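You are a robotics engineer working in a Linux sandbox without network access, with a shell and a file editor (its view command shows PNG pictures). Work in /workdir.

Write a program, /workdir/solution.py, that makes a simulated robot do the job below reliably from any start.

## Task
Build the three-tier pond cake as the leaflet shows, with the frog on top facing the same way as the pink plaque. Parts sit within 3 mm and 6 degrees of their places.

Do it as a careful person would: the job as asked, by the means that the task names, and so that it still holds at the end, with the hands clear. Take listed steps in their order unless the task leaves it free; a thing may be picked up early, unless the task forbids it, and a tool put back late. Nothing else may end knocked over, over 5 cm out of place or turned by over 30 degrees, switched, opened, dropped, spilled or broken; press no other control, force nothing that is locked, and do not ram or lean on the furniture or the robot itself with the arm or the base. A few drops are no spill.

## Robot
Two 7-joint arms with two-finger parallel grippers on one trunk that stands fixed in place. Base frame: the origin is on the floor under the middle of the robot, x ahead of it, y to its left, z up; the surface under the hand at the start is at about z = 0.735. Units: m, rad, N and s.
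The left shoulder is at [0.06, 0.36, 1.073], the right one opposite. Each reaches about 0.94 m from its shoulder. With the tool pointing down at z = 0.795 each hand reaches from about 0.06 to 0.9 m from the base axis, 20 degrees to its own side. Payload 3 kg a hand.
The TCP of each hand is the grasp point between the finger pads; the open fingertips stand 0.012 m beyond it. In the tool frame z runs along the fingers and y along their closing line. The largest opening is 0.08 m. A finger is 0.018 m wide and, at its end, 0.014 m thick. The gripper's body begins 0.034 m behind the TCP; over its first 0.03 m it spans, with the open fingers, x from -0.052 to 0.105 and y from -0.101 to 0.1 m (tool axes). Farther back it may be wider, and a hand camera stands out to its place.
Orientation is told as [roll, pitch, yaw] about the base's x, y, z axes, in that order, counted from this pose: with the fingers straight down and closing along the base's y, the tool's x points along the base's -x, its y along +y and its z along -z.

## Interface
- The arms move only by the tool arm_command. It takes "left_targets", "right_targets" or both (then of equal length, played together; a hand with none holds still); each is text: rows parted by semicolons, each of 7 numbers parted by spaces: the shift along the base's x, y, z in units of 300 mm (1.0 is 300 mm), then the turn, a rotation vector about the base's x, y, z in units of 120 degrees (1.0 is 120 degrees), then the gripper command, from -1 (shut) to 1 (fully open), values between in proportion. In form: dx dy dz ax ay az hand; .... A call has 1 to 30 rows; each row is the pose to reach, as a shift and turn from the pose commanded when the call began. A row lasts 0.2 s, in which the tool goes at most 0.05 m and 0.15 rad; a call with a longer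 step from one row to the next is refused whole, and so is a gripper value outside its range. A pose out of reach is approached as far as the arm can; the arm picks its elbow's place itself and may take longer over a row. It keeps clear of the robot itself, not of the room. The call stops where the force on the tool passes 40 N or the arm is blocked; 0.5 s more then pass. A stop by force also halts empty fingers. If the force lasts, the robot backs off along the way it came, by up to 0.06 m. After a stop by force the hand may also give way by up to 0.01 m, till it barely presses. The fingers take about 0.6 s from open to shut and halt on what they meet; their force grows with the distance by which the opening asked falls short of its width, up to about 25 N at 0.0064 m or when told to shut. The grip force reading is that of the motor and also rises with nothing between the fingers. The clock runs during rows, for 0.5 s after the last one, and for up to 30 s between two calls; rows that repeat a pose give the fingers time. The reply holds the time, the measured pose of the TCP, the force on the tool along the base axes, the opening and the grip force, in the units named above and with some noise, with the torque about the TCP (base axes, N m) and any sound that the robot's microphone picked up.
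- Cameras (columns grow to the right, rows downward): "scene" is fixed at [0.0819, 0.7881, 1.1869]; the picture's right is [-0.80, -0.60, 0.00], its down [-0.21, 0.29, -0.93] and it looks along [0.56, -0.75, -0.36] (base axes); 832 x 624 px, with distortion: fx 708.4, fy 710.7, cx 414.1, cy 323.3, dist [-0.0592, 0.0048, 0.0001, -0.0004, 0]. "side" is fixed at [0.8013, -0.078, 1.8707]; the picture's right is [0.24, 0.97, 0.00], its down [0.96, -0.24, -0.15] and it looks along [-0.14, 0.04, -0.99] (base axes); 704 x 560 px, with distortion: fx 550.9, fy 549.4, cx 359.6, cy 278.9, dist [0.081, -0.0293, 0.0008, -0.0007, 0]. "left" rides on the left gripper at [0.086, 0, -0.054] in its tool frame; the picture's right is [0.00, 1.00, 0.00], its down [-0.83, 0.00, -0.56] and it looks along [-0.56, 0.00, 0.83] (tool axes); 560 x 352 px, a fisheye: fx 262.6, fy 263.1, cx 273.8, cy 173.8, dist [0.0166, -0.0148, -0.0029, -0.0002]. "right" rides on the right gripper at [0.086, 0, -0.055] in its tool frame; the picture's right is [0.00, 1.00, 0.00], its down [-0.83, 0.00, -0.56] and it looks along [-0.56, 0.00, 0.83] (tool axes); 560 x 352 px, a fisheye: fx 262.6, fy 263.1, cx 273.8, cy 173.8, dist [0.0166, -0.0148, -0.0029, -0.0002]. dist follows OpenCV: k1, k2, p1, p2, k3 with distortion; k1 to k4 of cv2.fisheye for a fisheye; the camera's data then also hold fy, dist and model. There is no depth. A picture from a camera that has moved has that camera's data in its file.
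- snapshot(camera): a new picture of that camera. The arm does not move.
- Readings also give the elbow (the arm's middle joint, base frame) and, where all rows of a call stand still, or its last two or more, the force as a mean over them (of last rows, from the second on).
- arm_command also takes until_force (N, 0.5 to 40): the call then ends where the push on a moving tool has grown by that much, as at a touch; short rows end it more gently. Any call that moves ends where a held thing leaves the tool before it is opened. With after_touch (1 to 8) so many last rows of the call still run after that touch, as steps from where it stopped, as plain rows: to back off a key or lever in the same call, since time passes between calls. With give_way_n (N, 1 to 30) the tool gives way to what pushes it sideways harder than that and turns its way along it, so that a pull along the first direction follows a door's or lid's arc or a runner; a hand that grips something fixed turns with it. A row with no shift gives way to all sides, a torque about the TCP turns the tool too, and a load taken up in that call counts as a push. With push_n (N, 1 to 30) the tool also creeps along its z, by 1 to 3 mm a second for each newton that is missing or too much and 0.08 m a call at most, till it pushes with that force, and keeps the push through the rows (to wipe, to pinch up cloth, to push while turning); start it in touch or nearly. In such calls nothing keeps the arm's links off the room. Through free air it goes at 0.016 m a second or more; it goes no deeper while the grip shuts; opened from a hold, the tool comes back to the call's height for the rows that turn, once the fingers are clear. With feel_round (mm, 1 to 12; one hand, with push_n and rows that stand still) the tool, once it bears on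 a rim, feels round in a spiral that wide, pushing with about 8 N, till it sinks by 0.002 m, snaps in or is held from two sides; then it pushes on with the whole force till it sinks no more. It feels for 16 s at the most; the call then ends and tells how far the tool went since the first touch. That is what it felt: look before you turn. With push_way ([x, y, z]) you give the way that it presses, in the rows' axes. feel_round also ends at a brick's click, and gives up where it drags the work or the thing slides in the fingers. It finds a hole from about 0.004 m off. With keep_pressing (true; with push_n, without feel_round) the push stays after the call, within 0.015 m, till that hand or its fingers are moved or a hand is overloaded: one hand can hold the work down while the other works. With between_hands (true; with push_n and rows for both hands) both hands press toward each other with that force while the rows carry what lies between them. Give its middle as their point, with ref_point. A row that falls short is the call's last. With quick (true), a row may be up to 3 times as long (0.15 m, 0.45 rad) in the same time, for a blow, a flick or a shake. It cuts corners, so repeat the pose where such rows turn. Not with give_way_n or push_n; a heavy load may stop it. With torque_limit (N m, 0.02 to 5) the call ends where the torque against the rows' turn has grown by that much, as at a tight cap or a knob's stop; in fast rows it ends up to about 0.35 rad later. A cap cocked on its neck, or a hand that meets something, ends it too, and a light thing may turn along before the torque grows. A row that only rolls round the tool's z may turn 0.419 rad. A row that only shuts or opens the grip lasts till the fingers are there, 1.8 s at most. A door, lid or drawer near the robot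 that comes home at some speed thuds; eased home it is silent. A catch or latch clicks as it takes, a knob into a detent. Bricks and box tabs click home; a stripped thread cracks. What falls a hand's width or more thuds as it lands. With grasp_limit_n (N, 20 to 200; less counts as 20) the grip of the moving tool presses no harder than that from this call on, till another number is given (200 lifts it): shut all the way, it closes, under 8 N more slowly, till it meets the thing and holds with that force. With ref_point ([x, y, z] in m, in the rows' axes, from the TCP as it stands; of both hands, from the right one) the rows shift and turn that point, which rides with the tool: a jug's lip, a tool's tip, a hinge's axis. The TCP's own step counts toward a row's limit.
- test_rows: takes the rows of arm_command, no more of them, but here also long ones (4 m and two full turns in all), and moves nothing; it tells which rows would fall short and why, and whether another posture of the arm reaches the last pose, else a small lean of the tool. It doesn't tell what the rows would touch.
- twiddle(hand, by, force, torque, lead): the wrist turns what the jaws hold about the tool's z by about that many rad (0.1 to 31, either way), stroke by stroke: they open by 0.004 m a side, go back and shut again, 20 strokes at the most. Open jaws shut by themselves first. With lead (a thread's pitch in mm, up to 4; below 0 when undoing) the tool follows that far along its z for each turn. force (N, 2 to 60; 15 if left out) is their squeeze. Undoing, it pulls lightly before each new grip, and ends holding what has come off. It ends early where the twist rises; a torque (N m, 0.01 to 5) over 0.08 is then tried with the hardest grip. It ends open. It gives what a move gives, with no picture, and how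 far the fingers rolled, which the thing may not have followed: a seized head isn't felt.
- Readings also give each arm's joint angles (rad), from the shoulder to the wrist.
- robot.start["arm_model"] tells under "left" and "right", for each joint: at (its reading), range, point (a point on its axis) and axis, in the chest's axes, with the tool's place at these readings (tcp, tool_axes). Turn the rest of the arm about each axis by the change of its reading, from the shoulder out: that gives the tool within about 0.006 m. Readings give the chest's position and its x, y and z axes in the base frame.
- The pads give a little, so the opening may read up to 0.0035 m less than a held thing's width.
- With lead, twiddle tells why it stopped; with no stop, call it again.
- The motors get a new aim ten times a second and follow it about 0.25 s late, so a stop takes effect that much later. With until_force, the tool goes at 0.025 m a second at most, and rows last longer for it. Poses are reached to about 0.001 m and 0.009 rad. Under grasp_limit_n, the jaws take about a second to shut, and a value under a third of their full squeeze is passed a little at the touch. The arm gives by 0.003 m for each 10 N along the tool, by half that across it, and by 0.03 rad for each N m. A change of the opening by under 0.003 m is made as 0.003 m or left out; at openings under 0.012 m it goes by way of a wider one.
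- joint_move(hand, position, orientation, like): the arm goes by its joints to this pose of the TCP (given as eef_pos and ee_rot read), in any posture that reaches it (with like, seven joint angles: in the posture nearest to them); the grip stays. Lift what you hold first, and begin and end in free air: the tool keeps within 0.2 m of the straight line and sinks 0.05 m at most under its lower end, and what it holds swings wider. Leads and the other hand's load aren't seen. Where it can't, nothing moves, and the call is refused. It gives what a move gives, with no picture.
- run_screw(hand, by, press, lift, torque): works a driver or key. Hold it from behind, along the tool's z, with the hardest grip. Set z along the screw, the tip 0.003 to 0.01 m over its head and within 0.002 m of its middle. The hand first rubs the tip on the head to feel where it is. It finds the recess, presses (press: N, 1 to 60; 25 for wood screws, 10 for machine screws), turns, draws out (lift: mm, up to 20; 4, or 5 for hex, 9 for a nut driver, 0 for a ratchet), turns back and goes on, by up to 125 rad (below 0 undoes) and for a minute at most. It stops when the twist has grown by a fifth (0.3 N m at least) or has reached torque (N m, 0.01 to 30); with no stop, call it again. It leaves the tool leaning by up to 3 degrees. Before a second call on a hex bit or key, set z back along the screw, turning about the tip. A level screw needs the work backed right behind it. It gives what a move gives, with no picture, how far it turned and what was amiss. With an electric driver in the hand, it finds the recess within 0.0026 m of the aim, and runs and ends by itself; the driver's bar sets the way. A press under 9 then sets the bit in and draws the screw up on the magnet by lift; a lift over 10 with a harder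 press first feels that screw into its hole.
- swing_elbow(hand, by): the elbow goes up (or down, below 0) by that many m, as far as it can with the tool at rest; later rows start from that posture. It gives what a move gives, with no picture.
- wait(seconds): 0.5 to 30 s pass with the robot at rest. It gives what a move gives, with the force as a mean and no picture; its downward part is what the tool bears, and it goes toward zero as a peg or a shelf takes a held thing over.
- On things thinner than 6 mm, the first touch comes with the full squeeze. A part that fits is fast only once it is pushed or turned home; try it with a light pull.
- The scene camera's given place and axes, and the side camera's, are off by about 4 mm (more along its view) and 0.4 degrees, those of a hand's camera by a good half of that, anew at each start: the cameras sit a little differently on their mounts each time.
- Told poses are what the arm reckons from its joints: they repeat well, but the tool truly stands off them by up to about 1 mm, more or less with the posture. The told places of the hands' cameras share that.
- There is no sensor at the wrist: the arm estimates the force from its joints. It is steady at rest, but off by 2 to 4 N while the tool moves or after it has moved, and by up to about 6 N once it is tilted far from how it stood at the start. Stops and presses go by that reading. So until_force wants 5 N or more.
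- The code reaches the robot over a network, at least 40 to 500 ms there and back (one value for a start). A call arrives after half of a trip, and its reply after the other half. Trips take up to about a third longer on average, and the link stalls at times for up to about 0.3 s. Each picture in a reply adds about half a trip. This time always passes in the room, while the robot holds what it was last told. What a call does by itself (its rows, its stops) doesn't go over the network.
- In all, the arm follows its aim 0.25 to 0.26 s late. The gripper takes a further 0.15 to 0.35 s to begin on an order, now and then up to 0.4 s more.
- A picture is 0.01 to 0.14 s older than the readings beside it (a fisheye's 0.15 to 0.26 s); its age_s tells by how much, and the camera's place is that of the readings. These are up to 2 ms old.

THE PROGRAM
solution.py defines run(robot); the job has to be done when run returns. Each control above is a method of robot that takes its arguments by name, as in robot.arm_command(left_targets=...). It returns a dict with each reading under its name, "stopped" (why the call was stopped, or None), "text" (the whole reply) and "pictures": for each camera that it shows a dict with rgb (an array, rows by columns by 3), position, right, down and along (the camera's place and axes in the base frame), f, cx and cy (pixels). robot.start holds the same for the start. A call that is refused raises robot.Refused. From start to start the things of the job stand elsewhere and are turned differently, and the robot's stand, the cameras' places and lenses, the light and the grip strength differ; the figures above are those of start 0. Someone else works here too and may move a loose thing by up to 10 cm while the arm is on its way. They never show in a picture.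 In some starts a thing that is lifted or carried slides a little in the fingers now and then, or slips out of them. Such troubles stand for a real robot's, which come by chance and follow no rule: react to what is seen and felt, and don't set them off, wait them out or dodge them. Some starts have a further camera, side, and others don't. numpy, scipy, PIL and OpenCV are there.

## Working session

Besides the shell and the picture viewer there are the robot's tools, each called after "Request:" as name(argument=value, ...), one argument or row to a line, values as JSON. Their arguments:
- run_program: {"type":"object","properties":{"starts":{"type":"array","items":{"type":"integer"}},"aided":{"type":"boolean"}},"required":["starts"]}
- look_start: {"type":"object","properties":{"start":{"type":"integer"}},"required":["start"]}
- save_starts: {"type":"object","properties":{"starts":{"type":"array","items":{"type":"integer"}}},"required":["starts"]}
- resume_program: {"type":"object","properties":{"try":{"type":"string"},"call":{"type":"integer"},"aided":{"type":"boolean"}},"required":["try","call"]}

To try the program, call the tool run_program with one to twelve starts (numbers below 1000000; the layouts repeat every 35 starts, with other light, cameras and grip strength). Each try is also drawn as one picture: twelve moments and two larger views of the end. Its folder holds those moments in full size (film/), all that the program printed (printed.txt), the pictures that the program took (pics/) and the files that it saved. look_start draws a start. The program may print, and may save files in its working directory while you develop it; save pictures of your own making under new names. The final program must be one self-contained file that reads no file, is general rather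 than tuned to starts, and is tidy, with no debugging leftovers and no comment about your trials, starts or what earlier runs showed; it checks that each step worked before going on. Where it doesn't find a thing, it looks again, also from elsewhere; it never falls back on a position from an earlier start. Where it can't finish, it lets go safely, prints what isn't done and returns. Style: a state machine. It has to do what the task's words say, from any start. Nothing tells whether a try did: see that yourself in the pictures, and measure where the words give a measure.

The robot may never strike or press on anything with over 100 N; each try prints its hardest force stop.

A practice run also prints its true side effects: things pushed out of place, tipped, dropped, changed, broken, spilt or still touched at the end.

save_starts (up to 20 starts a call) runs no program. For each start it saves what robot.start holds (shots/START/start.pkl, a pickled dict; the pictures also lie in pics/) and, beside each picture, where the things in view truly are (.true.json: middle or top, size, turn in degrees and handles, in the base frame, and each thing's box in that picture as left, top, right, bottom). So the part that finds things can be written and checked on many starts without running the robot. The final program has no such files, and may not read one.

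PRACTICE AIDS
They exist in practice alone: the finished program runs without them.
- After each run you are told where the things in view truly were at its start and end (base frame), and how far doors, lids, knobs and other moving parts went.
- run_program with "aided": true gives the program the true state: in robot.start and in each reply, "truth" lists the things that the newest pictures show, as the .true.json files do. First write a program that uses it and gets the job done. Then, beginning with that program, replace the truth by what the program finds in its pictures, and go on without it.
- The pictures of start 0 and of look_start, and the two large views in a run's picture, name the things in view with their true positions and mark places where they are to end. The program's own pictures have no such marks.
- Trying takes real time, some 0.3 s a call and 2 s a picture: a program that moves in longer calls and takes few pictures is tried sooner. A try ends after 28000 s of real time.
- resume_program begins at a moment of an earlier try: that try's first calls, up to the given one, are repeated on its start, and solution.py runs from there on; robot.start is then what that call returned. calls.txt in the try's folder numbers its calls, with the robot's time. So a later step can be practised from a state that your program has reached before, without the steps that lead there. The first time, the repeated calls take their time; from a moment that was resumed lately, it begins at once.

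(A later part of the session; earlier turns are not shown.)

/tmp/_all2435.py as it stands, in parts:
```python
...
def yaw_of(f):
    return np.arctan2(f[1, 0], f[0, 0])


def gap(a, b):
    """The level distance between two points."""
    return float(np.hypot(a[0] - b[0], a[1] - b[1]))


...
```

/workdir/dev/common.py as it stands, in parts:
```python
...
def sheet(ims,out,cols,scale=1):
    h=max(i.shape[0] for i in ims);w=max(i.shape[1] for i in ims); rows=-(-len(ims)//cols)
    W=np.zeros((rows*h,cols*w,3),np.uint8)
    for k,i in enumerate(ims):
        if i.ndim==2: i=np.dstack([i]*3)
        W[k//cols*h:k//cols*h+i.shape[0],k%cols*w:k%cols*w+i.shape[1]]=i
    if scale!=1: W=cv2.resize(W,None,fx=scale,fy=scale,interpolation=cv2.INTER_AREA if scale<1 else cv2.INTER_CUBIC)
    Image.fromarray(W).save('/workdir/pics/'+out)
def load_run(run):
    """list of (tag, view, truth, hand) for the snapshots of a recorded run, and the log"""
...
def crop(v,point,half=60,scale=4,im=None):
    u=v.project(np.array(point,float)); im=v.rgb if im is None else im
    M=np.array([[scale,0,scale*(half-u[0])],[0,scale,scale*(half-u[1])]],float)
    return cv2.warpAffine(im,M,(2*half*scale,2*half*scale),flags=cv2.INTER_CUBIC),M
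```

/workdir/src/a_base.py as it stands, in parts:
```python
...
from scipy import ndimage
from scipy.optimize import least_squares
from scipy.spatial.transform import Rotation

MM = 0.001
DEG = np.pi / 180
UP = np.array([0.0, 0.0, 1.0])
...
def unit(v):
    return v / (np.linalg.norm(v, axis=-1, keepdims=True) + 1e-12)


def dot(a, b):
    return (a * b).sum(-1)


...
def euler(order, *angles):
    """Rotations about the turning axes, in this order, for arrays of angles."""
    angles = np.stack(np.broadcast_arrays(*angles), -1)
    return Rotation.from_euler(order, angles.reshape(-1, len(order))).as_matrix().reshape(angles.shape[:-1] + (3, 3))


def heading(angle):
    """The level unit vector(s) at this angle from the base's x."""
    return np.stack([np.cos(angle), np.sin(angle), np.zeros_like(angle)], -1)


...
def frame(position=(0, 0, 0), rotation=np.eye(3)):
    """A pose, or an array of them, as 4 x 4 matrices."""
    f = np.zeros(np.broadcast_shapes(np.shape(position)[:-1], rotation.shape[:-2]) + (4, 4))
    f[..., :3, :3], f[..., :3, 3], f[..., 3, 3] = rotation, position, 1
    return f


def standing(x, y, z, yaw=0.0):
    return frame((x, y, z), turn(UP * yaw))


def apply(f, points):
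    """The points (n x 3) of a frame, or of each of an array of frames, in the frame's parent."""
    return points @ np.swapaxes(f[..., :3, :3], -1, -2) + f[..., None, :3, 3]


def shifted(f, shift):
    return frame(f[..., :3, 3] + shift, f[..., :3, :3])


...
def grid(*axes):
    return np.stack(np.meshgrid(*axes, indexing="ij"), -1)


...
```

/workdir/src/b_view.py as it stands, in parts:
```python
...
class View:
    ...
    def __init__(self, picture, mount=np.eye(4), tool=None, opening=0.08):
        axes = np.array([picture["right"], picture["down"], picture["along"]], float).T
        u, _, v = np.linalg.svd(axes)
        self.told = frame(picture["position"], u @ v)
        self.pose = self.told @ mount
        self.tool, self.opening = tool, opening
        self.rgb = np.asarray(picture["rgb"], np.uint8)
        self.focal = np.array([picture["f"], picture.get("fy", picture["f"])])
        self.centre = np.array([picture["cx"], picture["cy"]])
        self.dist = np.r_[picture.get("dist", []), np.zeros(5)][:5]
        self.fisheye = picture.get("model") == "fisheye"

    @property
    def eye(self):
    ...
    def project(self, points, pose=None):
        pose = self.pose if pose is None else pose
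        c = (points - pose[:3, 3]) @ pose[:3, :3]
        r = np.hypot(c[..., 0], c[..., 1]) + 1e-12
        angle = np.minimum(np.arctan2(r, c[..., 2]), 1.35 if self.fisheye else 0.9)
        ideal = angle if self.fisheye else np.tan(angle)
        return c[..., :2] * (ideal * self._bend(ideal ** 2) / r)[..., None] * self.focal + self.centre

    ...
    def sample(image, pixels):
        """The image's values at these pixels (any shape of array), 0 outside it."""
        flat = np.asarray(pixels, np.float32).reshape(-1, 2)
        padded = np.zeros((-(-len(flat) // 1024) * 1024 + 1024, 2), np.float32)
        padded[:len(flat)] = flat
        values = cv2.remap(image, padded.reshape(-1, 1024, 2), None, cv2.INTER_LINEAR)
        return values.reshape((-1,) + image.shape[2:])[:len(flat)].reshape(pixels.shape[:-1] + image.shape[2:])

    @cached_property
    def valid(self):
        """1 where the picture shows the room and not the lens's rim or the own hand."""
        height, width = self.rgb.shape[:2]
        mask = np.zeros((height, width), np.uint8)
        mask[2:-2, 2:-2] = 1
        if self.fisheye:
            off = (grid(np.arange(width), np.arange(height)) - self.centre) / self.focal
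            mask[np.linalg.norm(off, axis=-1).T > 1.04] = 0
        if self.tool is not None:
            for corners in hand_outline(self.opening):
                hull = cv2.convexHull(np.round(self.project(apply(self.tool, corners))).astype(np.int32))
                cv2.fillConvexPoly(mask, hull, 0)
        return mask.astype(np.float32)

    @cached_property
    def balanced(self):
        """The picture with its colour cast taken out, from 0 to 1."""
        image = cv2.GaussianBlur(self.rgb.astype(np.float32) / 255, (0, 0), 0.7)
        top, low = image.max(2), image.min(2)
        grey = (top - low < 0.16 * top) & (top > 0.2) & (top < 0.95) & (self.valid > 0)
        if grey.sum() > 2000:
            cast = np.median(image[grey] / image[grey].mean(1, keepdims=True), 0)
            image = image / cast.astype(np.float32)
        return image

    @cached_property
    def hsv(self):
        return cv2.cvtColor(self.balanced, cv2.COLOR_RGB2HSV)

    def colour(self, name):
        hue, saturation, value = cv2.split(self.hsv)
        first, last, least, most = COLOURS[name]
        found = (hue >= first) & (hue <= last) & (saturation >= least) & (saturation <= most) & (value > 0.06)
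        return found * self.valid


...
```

View /workdir/pics/o.png

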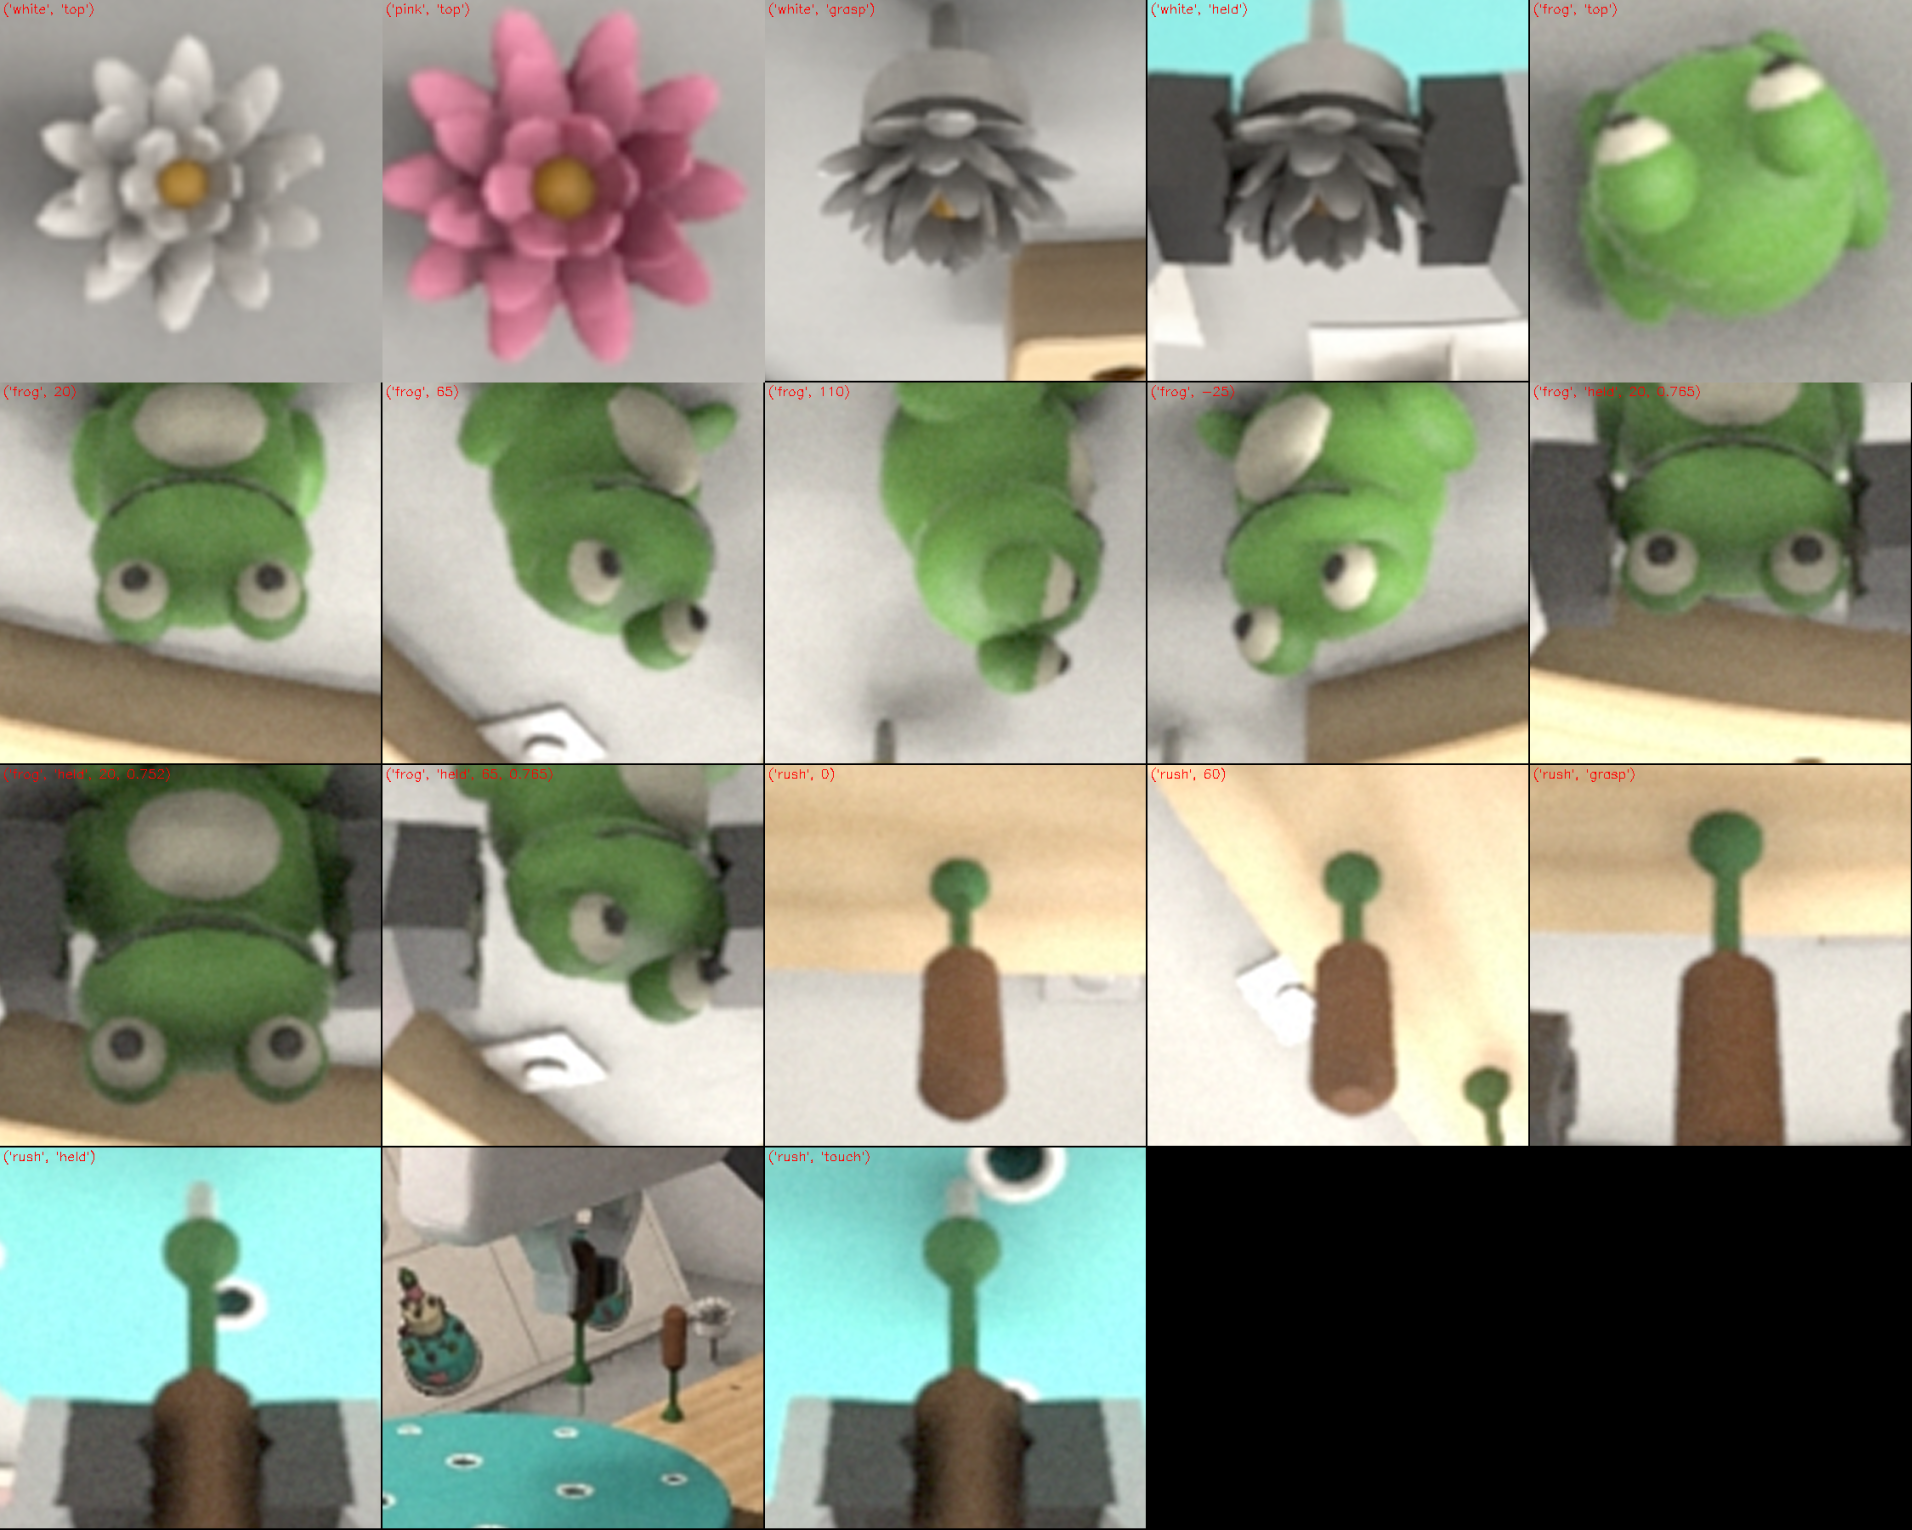

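```bash
cd /workdir; cat > src/c_shape.py <<'EOF'


# ---------------------------------------------------------------- shapes

# A solid is the unit ball, cylinder or cube under a linear map. Its sizes are given in millimetres.
Solid = namedtuple("Solid", "form map weight")
ROUND = {"egg": (1, 1, 1), "drum": (1, 1, 0), "disc": (1, 1, 0), "block": (0, 0, 0)}
Outline = namedtuple("Outline", "points tangents weights")


def solid(form, middle, half, axes=np.eye(3), weight=1.0):
    return Solid(form, frame(np.multiply(middle, MM), axes * np.multiply(half, MM)), weight)


def drum(radius, low, high, at=(0, 0), weight=1.0):
    return solid("drum", (*at, (low + high) / 2), (radius, radius, (high - low) / 2), weight=weight)


def disc(radius, height, at=(0, 0), weight=1.0):
    """A round mark on a level face."""
    return solid("disc", (*at, height), (radius, radius, 0.01), weight=weight)


def ring_of(count, radius, first=0.0):
    return radius * heading(first + np.arange(count) * 2 * np.pi / count)[:, :2]


def circle(count):
    angles = np.arange(count) * 2 * np.pi / count
    return heading(angles), heading(angles + np.pi / 2) * 2 * np.pi / count


def stroke(middle, direction, count):
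    steps = (np.arange(count) + 0.5) * 2 / count - 1
    return middle + steps[:, None] * direction, np.tile(direction * 2 / count, (count, 1))


class Shape:
    """A union of solids, and the lines that it shows in a picture."""

    def __init__(self, solids):
        self.solids = solids
        self.maps = np.array([s.map for s in solids])
        self.half = np.linalg.norm(self.maps[:, :3, :3], axis=1)
        self.unmaps = np.linalg.inv(self.maps)
        self.round = np.array([ROUND[s.form] for s in solids])[:, None]
        self.core = np.maximum(1 - 0.2 * MM / self.half, 1e-3)[:, None]
        self.rough_outlines = {}

    def hides(self, eye, points):
        """Which of the points lie behind the shape or in it, seen from the eye."""
        start = apply(self.unmaps, eye[None]) / self.core
        way = apply(self.unmaps, points) / self.core - start + 1e-9
        a, b, c = (dot(u * self.round, v) for u, v in ((way, way), (start, way), (start, start)))
        a = a + 1e-9
        square = b * b - a * (c - 1)
        root = np.sqrt(np.maximum(square, 0))
        enter = np.maximum((-b - root) / a, ((-np.sign(way) - start) / way).max(-1))
        leave = np.minimum((-b + root) / a, ((np.sign(way) - start) / way).min(-1))
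        return ((square > 0) & (enter < np.minimum(leave, 1)) & (leave > 0)).any(0)

    @staticmethod
    def _lines(form, half, eye):
        """Points and tangents on the lines of a unit solid."""
        def count(size):
            return int(np.clip(size / (2.5 * MM), 2, 14 + size / (12 * MM)))

        points, tangents = circle(3 * count(half[0] + half[1]) + 4)
        if form == "egg":
            basis = np.linalg.svd(eye[None])[2][1:] * np.sqrt(max(1 - 1 / (eye @ eye), 0))
            return [(eye / (eye @ eye) + points[:, :2] @ basis, tangents[:, :2] @ basis)]
        if form == "disc":
            return [(points, tangents)]
        if form == "block":
            axes = np.eye(3)
            return [stroke(u * axes[k - 1] + v * axes[k - 2], axes[k], count(2 * half[k]))
                    for k in range(3) for u in (-1, 1) for v in (-1, 1)]
        toward, spread = np.arctan2(eye[1], eye[0]), np.arccos(1 / max(np.hypot(eye[0], eye[1]), 1))
        return ([(points + end * UP, tangents) for end in (-1, 1)]
                + [stroke(heading(toward + side * spread), UP, count(2 * half[2])) for side in (-1, 1) if spread])

    def outline(self, eye):
        """The lines that an eye at this place in the shape's frame sees."""
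        parts = [(apply(s.map, points), tangents @ s.map[:3, :3].T, np.full(len(points), s.weight))
                 for s, half, there in zip(self.solids, self.half, apply(self.unmaps, eye[None])[:, 0]) if s.weight
                 for points, tangents in self._lines(s.form, half, there)]
        points, tangents, weights = (np.concatenate(column) for column in zip(*parts))
        seen = ~self.hides(eye, points)
        return Outline(points[seen], tangents[seen], weights[seen])

    def rough_outline(self, eye):
        """The outline for an eye in about that direction."""
        key = tuple(np.round(unit(eye) * 5).astype(int))
        if key not in self.rough_outlines:
            self.rough_outlines[key] = self.outline(unit(np.array(key, float)) * 0.25)
        return self.rough_outlines[key]

    @cached_property
    def skin(self):
        """Points that cover the surface."""
        points = []
        for s, half in zip(self.solids, self.half):
            ticks = [np.linspace(-1, 1, int(size / MM) + 3) for size in half]
            faces = [grid(*ticks[:k], [-1.0, 1.0], *ticks[k + 1:]).reshape(-1, 3) for k in range(3)]
            cube, is_round = np.concatenate(faces), np.array(ROUND[s.form], bool)
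            if is_round.any():
                cube[:, is_round] = unit(cube[:, is_round]) * abs(cube[:, is_round]).max(1, keepdims=True)
            points.append(apply(s.map, cube))
        return np.concatenate(points)
EOF
cat > src/d_fit.py <<'EOF'


# ---------------------------------------------------------------- fitting shapes to pictures

def slide(direction, spread):
    """A freedom of a fit: a shift of about this spread."""
    freedom = np.zeros((4, 4))
    freedom[:3, 3] = np.multiply(direction, spread)
    return freedom


def pivot(axis, point, spread):
    """A freedom of a fit: a turn of about this spread."""
    freedom = np.zeros((4, 4))
    freedom[:3, :3] = np.cross(np.eye(3), np.multiply(axis, spread))
    freedom[:3, 3] = -freedom[:3, :3] @ point
    return freedom


def slides(spreads, axes=np.eye(3)):
    return [slide(axis, spread) for axis, spread in zip(axes.T, spreads)]


def pivots(spreads, point, axes=np.eye(3)):
    return [pivot(axis, point, spread) for axis, spread in zip(axes.T, spreads)]


def motion(freedoms, amounts):
    return expm(np.tensordot(amounts, freedoms, 1))


class Trace:
    """The lines of a shape at a pose as they lie in one view."""

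    def __init__(self, view, shape, pose, cover=(), rough=False):
        eye = (view.eye - pose[:3, 3]) @ pose[:3, :3]
        outline = shape.rough_outline(eye) if rough else shape.outline(eye)
        self.view, self.points = view, apply(pose, outline.points)
        self.pixels = view.project(self.points)
        tangents = (view.project(self.points + 0.1 * outline.tangents @ pose[:3, :3].T) - self.pixels) * 10
        self.normals = unit(tangents[:, ::-1] * (1, -1))
        self.whole = np.linalg.norm(tangents, axis=1) * outline.weights
        self.lengths = self.whole * (view.sample(view.valid, self.pixels) > 0.9)
        for other, there in cover:
            back = np.linalg.inv(there)
            self.lengths = self.lengths * ~other.hides(apply(back, view.eye[None])[0], apply(back, self.points))
        self.doubled = np.c_[self.normals[:, 0] ** 2 - self.normals[:, 1] ** 2, 2 * self.normals.prod(1)]

    def agreement(self, blur, shifts=np.zeros((1, 2))):
        """The length of line that the picture bears out, for each of these shifts in pixels."""
        found = self.view.sample(self.view.grain(blur), self.pixels + shifts[:, None])
        return found.reshape(len(shifts), -1) @ (self.doubled * self.lengths[:, None]).ravel().astype(np.float32)

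    def misses(self, reach):
        """How far across each line the picture's nearest edge lies, and how much that counts."""
        steps = np.arange(-2.5 * reach - 0.5, 2.5 * reach + 1, 0.5)
        across = self.pixels[:, None] + steps[:, None] * self.normals[:, None]
        strength = np.sqrt(np.maximum(dot(self.view.sample(self.view.edges, across), self.doubled[:, None]), 0))
        before, here, after = strength[:, :-2], strength[:, 1:-1], strength[:, 2:]
        miss = steps[1:-1] + 0.25 * (before - after) / np.minimum(before + after - 2 * here, -1e-9)
        trust = ((here >= before) & (here > after)) * here ** 2 / (here ** 2 + 1) * np.exp(-0.5 * (miss / reach) ** 2)
        best = np.arange(len(trust)), trust.argmax(1)
        return np.clip(miss[best], steps[0], steps[-1]), trust[best] * self.lengths / 3

    def rates(self, freedoms):
        """How many pixels each line moves across itself with each freedom."""
        moved = self.view.project(self.points + 0.01 * apply(np.array(freedoms), self.points))
        return dot(moved - self.pixels, self.normals).T * 100


def solve(rows, amounts):
    """The next amounts of a fit's freedoms, from (rates, misses, weights) of its traces."""
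    rates, misses, weights = (np.concatenate(column) for column in zip(*rows))
    normal = rates.T @ (rates * weights[:, None]) + np.eye(len(amounts))
    return amounts + np.linalg.solve(normal, rates.T @ (weights * misses) - amounts)


def refine(views, shape, pose, freedoms, cover=(), reaches=(2.5, 2, 1.5, 1.2, 1)):
    """The pose near the given one at which the shape's lines lie best on the pictures' edges."""
    amounts = np.zeros(len(freedoms))
    for reach in reaches:
        traces = [Trace(view, shape, motion(freedoms, amounts) @ pose, cover) for view in views]
        amounts = solve([(t.rates(freedoms), *t.misses(reach)) for t in traces], amounts)
    return motion(freedoms, amounts) @ pose


Match = namedtuple("Match", "pose quality length shown")


def judge(views, shape, pose, cover=()):
    """The share of the shape's lines that the pictures bear out, their length, and the share in sight."""
    traces = [Trace(view, shape, pose, cover) for view in views]
    length = sum(t.lengths.sum() for t in traces) + 1e-6
    return Match(pose, sum(t.agreement(0.7)[0] for t in traces) / length, length,
                 max(t.lengths.sum() / (t.whole.sum() + 1e-6) for t in traces))


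def search(views, shape, poses, shifts, blur):
    """Each pose moved by its best shift, with how well it fits there; the best come first."""
    found = []
    for pose in poses:
        total = length = 1e-6
        for view in views:
            trace = Trace(view, shape, pose, rough=True)
            middle = trace.points.mean(0)
            total = total + trace.agreement(blur, view.project(middle + shifts) - view.project(middle))
            length += trace.lengths.sum()
        found.append((total.max() / length, shifted(pose, shifts[total.argmax()])))
    return sorted(found, key=lambda item: -item[0])


def square(half, step, axes=np.eye(3)[:2]):
    ticks = np.arange(-round(half / step), round(half / step) + 1) * step
    return grid(ticks, ticks).reshape(-1, 2) @ axes
EOF
python - <<'EOF'
p='/workdir/src/a_base.py'; s=open(p).read()
s=s.replace("from scipy.optimize import least_squares\n","from scipy.linalg import expm\n")
open(p,'w').write(s)
p='/workdir/src/b_view.py'; s=open(p).read()
s=s.replace('''        self.fisheye = picture.get("model") == "fisheye"
''','''        self.fisheye = picture.get("model") == "fisheye"
        self.grains = {}
''')
a=s.index('    @cached_property\n    def balanced'); b=s.index('    @cached_property\n    def hsv')
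s=s[:a]+'''    @cached_property
    def tensor(self):
        """The structure tensor of the picture, in units of what counts as a faint edge."""
        image = cv2.GaussianBlur(np.sqrt(self.rgb.astype(np.float32) + 16), (0, 0), 0.6)
        gx, gy = cv2.Scharr(image, -1, 1, 0) / 32, cv2.Scharr(image, -1, 0, 1) / 32
        tensor = np.dstack([dot(gx, gx) - dot(gy, gy), 2 * dot(gx, gy), dot(gx, gx) + dot(gy, gy)])
        lit = (self.valid > 0) & (self.rgb.min(2) < 250)
        return tensor * self.valid[..., None] / (4 * np.percentile(tensor[..., 2][lit], 40) + 0.012)

    @cached_property
    def edges(self):
        """Each pixel's edge as a vector at twice the angle of its normal."""
        return np.ascontiguousarray(self.tensor[..., :2])

    def grain(self, blur):
        """The same with all clear edges equally strong, and blurred."""
        if blur not in self.grains:
            self.grains[blur] = cv2.GaussianBlur(self.edges / (self.tensor[..., 2:] + 1), (0, 0), blur)
        return self.grains[blur]

    @cached_property
    def balanced(self):
        """The picture, from 0 to 1, with its commonest pale tint taken for grey."""
        image = cv2.GaussianBlur(self.rgb.astype(np.float32) / 255, (0, 0), 0.7)
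        lit = (image.min(2) > 0.15) & (image.max(2) < 0.96) & (self.valid > 0)
        tints = np.log(image[lit][:, ::2] / image[lit][:, 1:2])
        counts, reds, blues = np.histogram2d(*tints.T, 40, [[-0.2, 0.3], [-0.3, 0.2]])
        red, blue = np.unravel_index(ndimage.gaussian_filter(counts, 1.5).argmax(), counts.shape)
        return image / np.exp([reds[red:red + 2].mean(), 0, blues[blue:blue + 2].mean()]).astype(np.float32)

'''+s[b:]
open(p,'w').write(s)
EOF
cd dev; cat >> common.py <<'EOF'
def draw(v,items,point,half=56,scale=4,gamma=0.8,text=None):
    im,M=crop(v,point,half,scale); im=(255*(im/255)**gamma).astype(np.uint8)
    for it in items:
        t=Trace(v,it[0],it[1]); col=it[2] if len(it)>2 else (255,0,0)
        for u,n,l in zip(t.pixels,t.normals,t.lengths):
            if l<=0: continue
            d=np.array([n[1],-n[0]])*min(l,2)*0.35
            a,b=[tuple(int(x) for x in np.round((M[:,:2]@q+M[:,2])*16)) for q in (u-d,u+d)]
            cv2.line(im,a,b,col,1,cv2.LINE_AA,4)
    if text: cv2.putText(im,str(text),(3,14),0,0.45,(255,255,0),1,cv2.LINE_AA)
    return im
EOF
cat > fitmodel.py <<'EOF'
from common import *
def fit_dims(make,x0,sig,items,mounts=None,reaches=(4,4,3,3,3,2,2,2,1.5,1.5,1.2,1,1)):
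    """items: list of dict(views,pose,free). Fits dims + poses (+ mounts per hand)."""
    x0=np.array(x0,float); sig=np.array(sig,float)*np.ones(len(x0))
    MF=slides([2*MM]*3)+pivots([0.3*DEG]*3,np.zeros(3))
    keys=sorted({getattr(v,'mk',v.hand) for it in items for v in it['views']}) if mounts else []
    n=len(x0); off=[n]
    for it in items: off.append(off[-1]+len(it['free']))
    a=np.zeros(off[-1]+6*len(keys))
    for reach in reaches:
        x=x0+a[:n]*sig; S=make(x); rows=[]
        others=[make(x+0.01*sig*np.eye(n)[k]) for k in range(n)]
        for i,it in enumerate(items):
            it['fit']=pose=motion(it['free'],a[off[i]:off[i+1]])@it['pose']
            for v in it['views']:
                if keys:
                    m=off[-1]+6*keys.index(getattr(v,'mk',v.hand)); v.pose=v.told@motion(MF,a[m:m+6])
                t=Trace(v,S,pose); R=np.zeros((len(t.points),len(a)))
                R[:,off[i]:off[i+1]]=t.rates(it['free'])
                if keys: R[:,m:m+6]=t.rates([-v.pose@G@np.linalg.inv(v.pose) for G in MF])
                loc=apply(np.linalg.inv(pose),t.points)
                U=apply(S.unmaps,loc)  # P,N,3
                rr=np.sqrt(dot(U*S.round,U)); d=np.maximum(rr,(abs(U)*(1-S.round)).max(-1))
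                isdisc=np.array([s.form=='disc' for s in S.solids])[:,None]
                own=np.where(isdisc,abs(rr-1)+1e-3*abs(U[...,2]),abs(d-1)+1e-7).argmin(0); u=U[own,np.arange(len(own))]
                for k,O in enumerate(others):
                    q=np.einsum('nij,nj->ni',O.maps[own][:,:3,:3],u)+O.maps[own][:,:3,3]
                    R[:,k]=dot(v.project(apply(pose,q))-t.pixels,t.normals)*100
                rows.append((R,*t.misses(reach)))
        a=solve(rows,a)
    x=x0+a[:n]*sig
    if keys: print('mounts',{k:np.round(a[off[-1]+6*i:off[-1]+6*i+6]*[2,2,2,.3,.3,.3],2) for i,k in enumerate(keys)})
    return x,make(x)
EOF
cat > m_frog.py <<'EOF'
from fitmodel import *
np.set_printoptions(precision=1,suppress=True,linewidth=200)
V,L=load_run('013_start0')
def frog(p):
    it=iter(p); n=lambda k:[next(it) for _ in range(k)]
    S=[]
    for _ in range(2):
        x,z,a,b,c=n(5); S.append(solid('egg',(x,0,z),(a,b,c)))
    x,z,a,b,e=n(5); S.append(solid('disc',(x,0,z),(a,b,0.01),euler('Y',np.pi/2-e*DEG)))
    for _ in range(2):
        x,y,z,a,b,c=n(6); S+=[solid('egg',(x,s*y,z),(a,b,c)) for s in (1,-1)]
    y,=n(1)
    for _ in range(3):
        x,z,r=n(3); S+=[solid('egg',(x,s*y,z),(r,r,r)) for s in (1,-1)]
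    return Shape(S)
x0=[-1,12,13,13.5,12, 2,26,12.5,14,7, 12.3,12,6.5,8,0, -4,12,6,8,4,6, 12,9,2,4,3,2, 7.5, 5,34.5,4.5, 7,34.8,3.7, 10,35.3,1.6]
views=[v for v in V if v.tag and v.tag[0]=='frog'][:6]
pose=standing(0.540,-0.346,0.735,-160*DEG)
items=[dict(views=views,pose=pose,free=slides([0.4*MM,0.4*MM,0.2*MM])+[pivot(UP,pose[:3,3],0.5*DEG)])]
ims=[draw(v,[(frog(x0),pose)],pose[:3,3]+[0,0,0.022],60,3) for v in views]
x,S=fit_dims(frog,x0,1.5,items,True)
print(x); print(judge(views,S,items[0]['fit'])[1:])
ims+=[draw(v,[(S,items[0]['fit'])],pose[:3,3]+[0,0,0.022],60,3) for v in views]
sheet(ims,'o.png',6,0.9)
EOF
python m_frog.py
```

```text
mounts {'right': array([-2.8, -1.6, -3.4, -0.5,  0.3, -0. ])}
[ 0.2 10.8 13.2 13.7 11.7  2.9 26.4 13.7 13.6  3.1 12.4 10.8  7.8  8.7  3.4 -2.7 13.8  6.1  7.7  4.4  6.  13.   9.1  4.6  4.5  2.6  2.1  7.6  4.6 34.   4.4  6.8 34.4  4.   9.8 34.8  1.7]
(np.float64(0.48727511695428083), np.float64(3502.4462523225693), np.float64(0.9999999984445948))
```

View /workdir/pics/o.png

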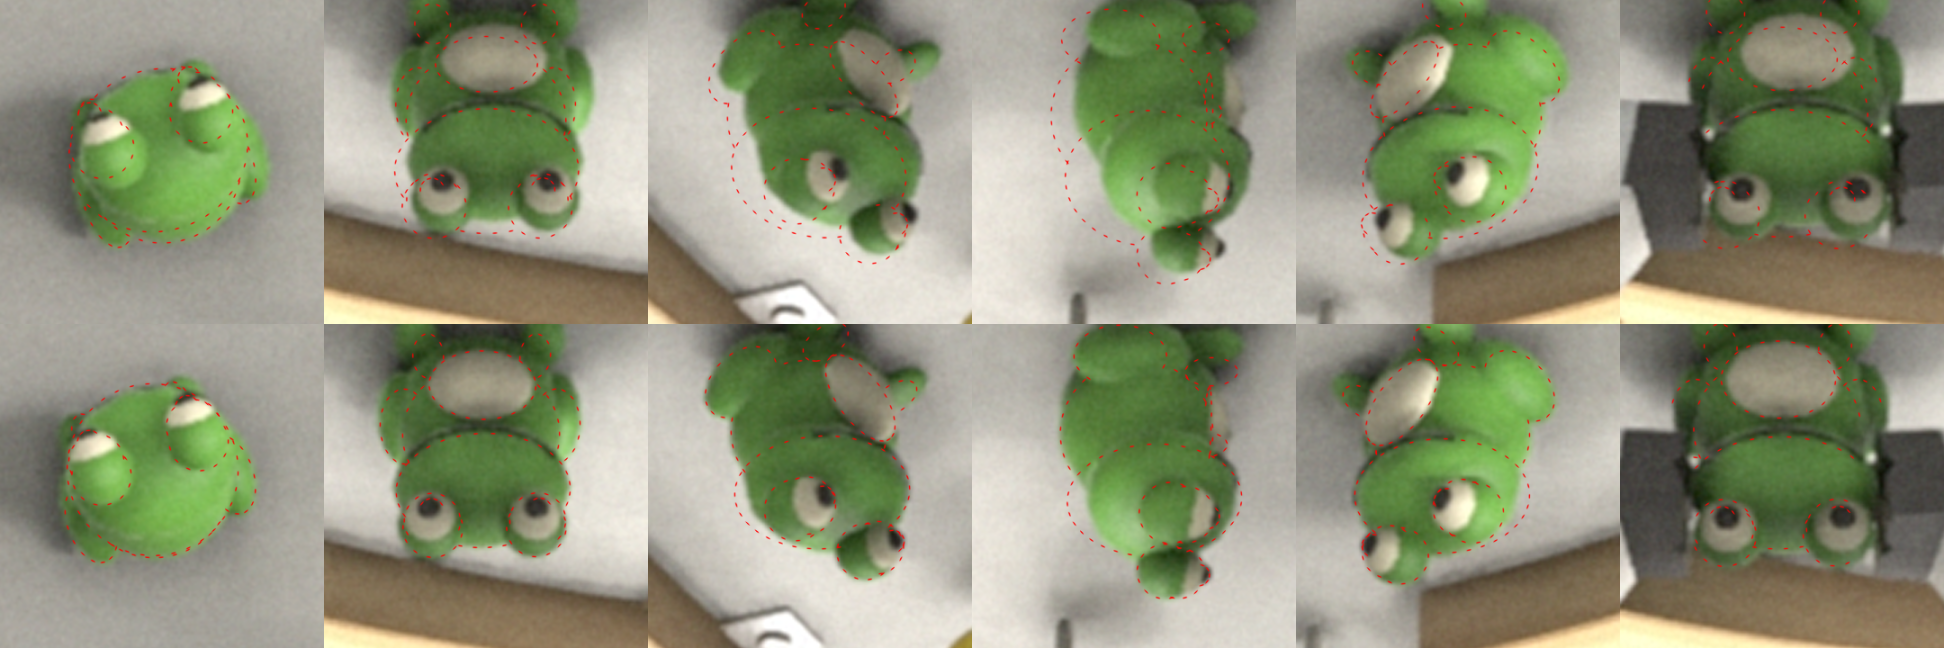

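```bash
cd /workdir; python - <<'EOF'
p='/workdir/src/d_fit.py'; s=open(p).read()
a=s.index('    def agreement'); b=s.index('    def misses')
s=s[:a]+'''    def moves(self, shifts):
        """The pixels by which each point moves with each of these shifts of the shape."""
        rates = (self.view.project(self.points + np.eye(3)[:, None] * MM) - self.pixels) / MM
        return (shifts.astype(np.float32) @ rates.reshape(3, -1).astype(np.float32)).reshape(len(shifts), -1, 2)

    def agreement(self, blur, shifts=np.zeros((1, 3))):
        """The length of line that the picture bears out, for each of these shifts."""
        found = self.view.sample(self.view.grain(blur), self.pixels.astype(np.float32) + self.moves(shifts))
        return found.reshape(len(shifts), -1) @ (self.doubled * self.lengths[:, None]).ravel().astype(np.float32)

'''+s[b:]
a=s.index('def search'); b=s.index('def square')
s=s[:a]+'''def search(views, shape, poses, shifts, blur, rough=True):
    """Each pose moved by its best shift, with how well it fits there; the best come first."""
    found = []
    for pose in poses:
        traces = [Trace(view, shape, pose, rough=rough) for view in views]
        total = sum(t.agreement(blur, shifts) for t in traces) / (sum(t.lengths.sum() for t in traces) + 1e-6)
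        found.append((total.max(), shifted(pose, shifts[total.argmax()])))
    return sorted(found, key=lambda item: -item[0])


'''+s[b:]
open(p,'w').write(s)
EOF
cd dev; cat > m_cake.py <<'EOF'
from fitmodel import *
np.set_printoptions(precision=2,suppress=True,linewidth=200)
def cake(p):
    it=iter(p); n=lambda k:[next(it) for _ in range(k)]
    rb,hb,r,h,hs,ri,si,hi,so,ho=n(10)
    S=[drum(rb,0,hb,weight=0.3),drum(r,hb,h,weight=0.3)]
    for at in ring_of(4,ri,np.pi/4): S+=[disc(si,hs,at),disc(hi,hs,at,0.5)]
    for a in (0,50,-50,100,-100,148,-148,180):
        dr,da=n(2); at=(88+dr)*heading(np.array(a*DEG+da/88))[:2]; S+=[disc(so,hs,at),disc(ho,hs,at,0.5)]
    return Shape(S)
x0=[127,4,107,71,71.5,42.4,8.4,5.5,6,3.2]+[0]*16
items=[]
for s in (2,26,9,12,14,33):
    V,L=load_run(f'011_start{s}')
    t=[t for t in L[0][2]['truth'] if 'large' in t['name']][0]
    pose=standing(*t['centre'][:2],0.735,(t['yaw']-90)*DEG)
    views=[v for v in V if v.tag[0]=='calib' or v.tag[0]=='survey' and gap(v.eye,pose[:3,3])<0.2]
    for v in views: v.mk=(s,v.hand)
    items.append(dict(views=views,pose=pose,free=slides([0.7*MM,0.7*MM,0.3*MM])+[pivot(UP,pose[:3,3],0.4*DEG)]))
ims=[draw(v,[(cake(x0),items[0]['pose'])],items[0]['pose'][:3,3]+[0,0,0.07],160,2) for v in items[0]['views'][1:3]]
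x,S=fit_dims(cake,x0,0.7,items,True)
print(x)
for it in items: print((it['fit']-it['pose'])[:3,3]*1000,(yaw_of(it['fit'])-yaw_of(it['pose']))/DEG,np.round([judge([v],S,it['fit']).quality for v in it['views']],2))
for k in (0,1,2,3): ims+=[draw(v,[(S,items[k]['fit'])],items[k]['pose'][:3,3]+[0,0,0.07],160,2) for v in items[k]['views'][2:3]]
sheet(ims,'o.png',3)
EOF
time python m_cake.py
```

```text
mounts {(2, 'left'): array([ 2.01, -2.55,  1.18, -0.1 , -0.22,  0.51]), (2, 'right'): array([-0.67,  0.24,  0.58, -0.3 , -0.13,  0.33]), (9, 'left'): array([ 0.69, -1.01,  1.17,  0.23, -0.3 ,  0.14]), (9, 'right'): array([ 1.04, -0.11,  4.69, -0.17, -0.52,  0.1 ]), (12, 'left'): array([ 0.89, -0.28, -4.85,  0.23,  0.25,  0.02]), (12, 'right'): array([ 1.97, -4.62,  0.71,  0.12,  0.24,  0.2 ]), (14, 'left'): array([ 0.65, -0.12,  1.62, -0.46,  0.04, -0.24]), (14, 'right'): array([ 0.56, -1.34,  0.65,  0.14,  0.04,  0.06]), (26, 'left'): array([-1.48, -0.45,  4.17,  0.05, -0.  ,  0.4 ]), (26, 'right'): array([ 1.47, -3.45, -2.88, -0.23, -0.32,  0.2 ]), (33, 'left'): array([ 1.34,  0.03,  0.76,  0.17, -0.37,  0.24]), (33, 'right'): array([-0.15, -1.34, -2.93,  0.07, -0.36,  0.33])}
[126.55   7.06 109.09  69.19  70.44  42.88   8.15   5.5    5.66   3.2    0.75  -0.01   0.79  -0.14   0.8    0.01   0.72  -0.06   0.84   0.01   0.71  -0.     0.81   0.05   0.74   0.05]
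[ 0.29  1.2  -0.  ] -0.10608241608140724 [0.9  0.79 0.92 0.66 0.9  0.91 0.91 0.88]
[-0.72  1.07  0.03] 359.6446891565464 [0.91 0.87 0.93 0.93 0.89 0.91 0.93 0.92]
[-0.35  1.27  0.11] 359.8327057649228 [0.91 0.94 0.94 0.94 0.9  0.94 0.94 0.75]
[ 0.66  0.28 -0.07] 359.8774072424802 [0.91 0.82 0.91 0.91 0.91 0.93 0.9  0.93]
[0.97 0.54 0.05] 0.05673148288893225 [0.9  0.75 0.94 0.66 0.89 0.92 0.94 0.93]
[-0.49  0.45 -0.09] 359.85155956187805 [0.88 0.92 0.94 0.92 0.9  0.92 0.92 0.88]
real	0m12.228s
user	0m17.684s
sys	0m0.585s
```

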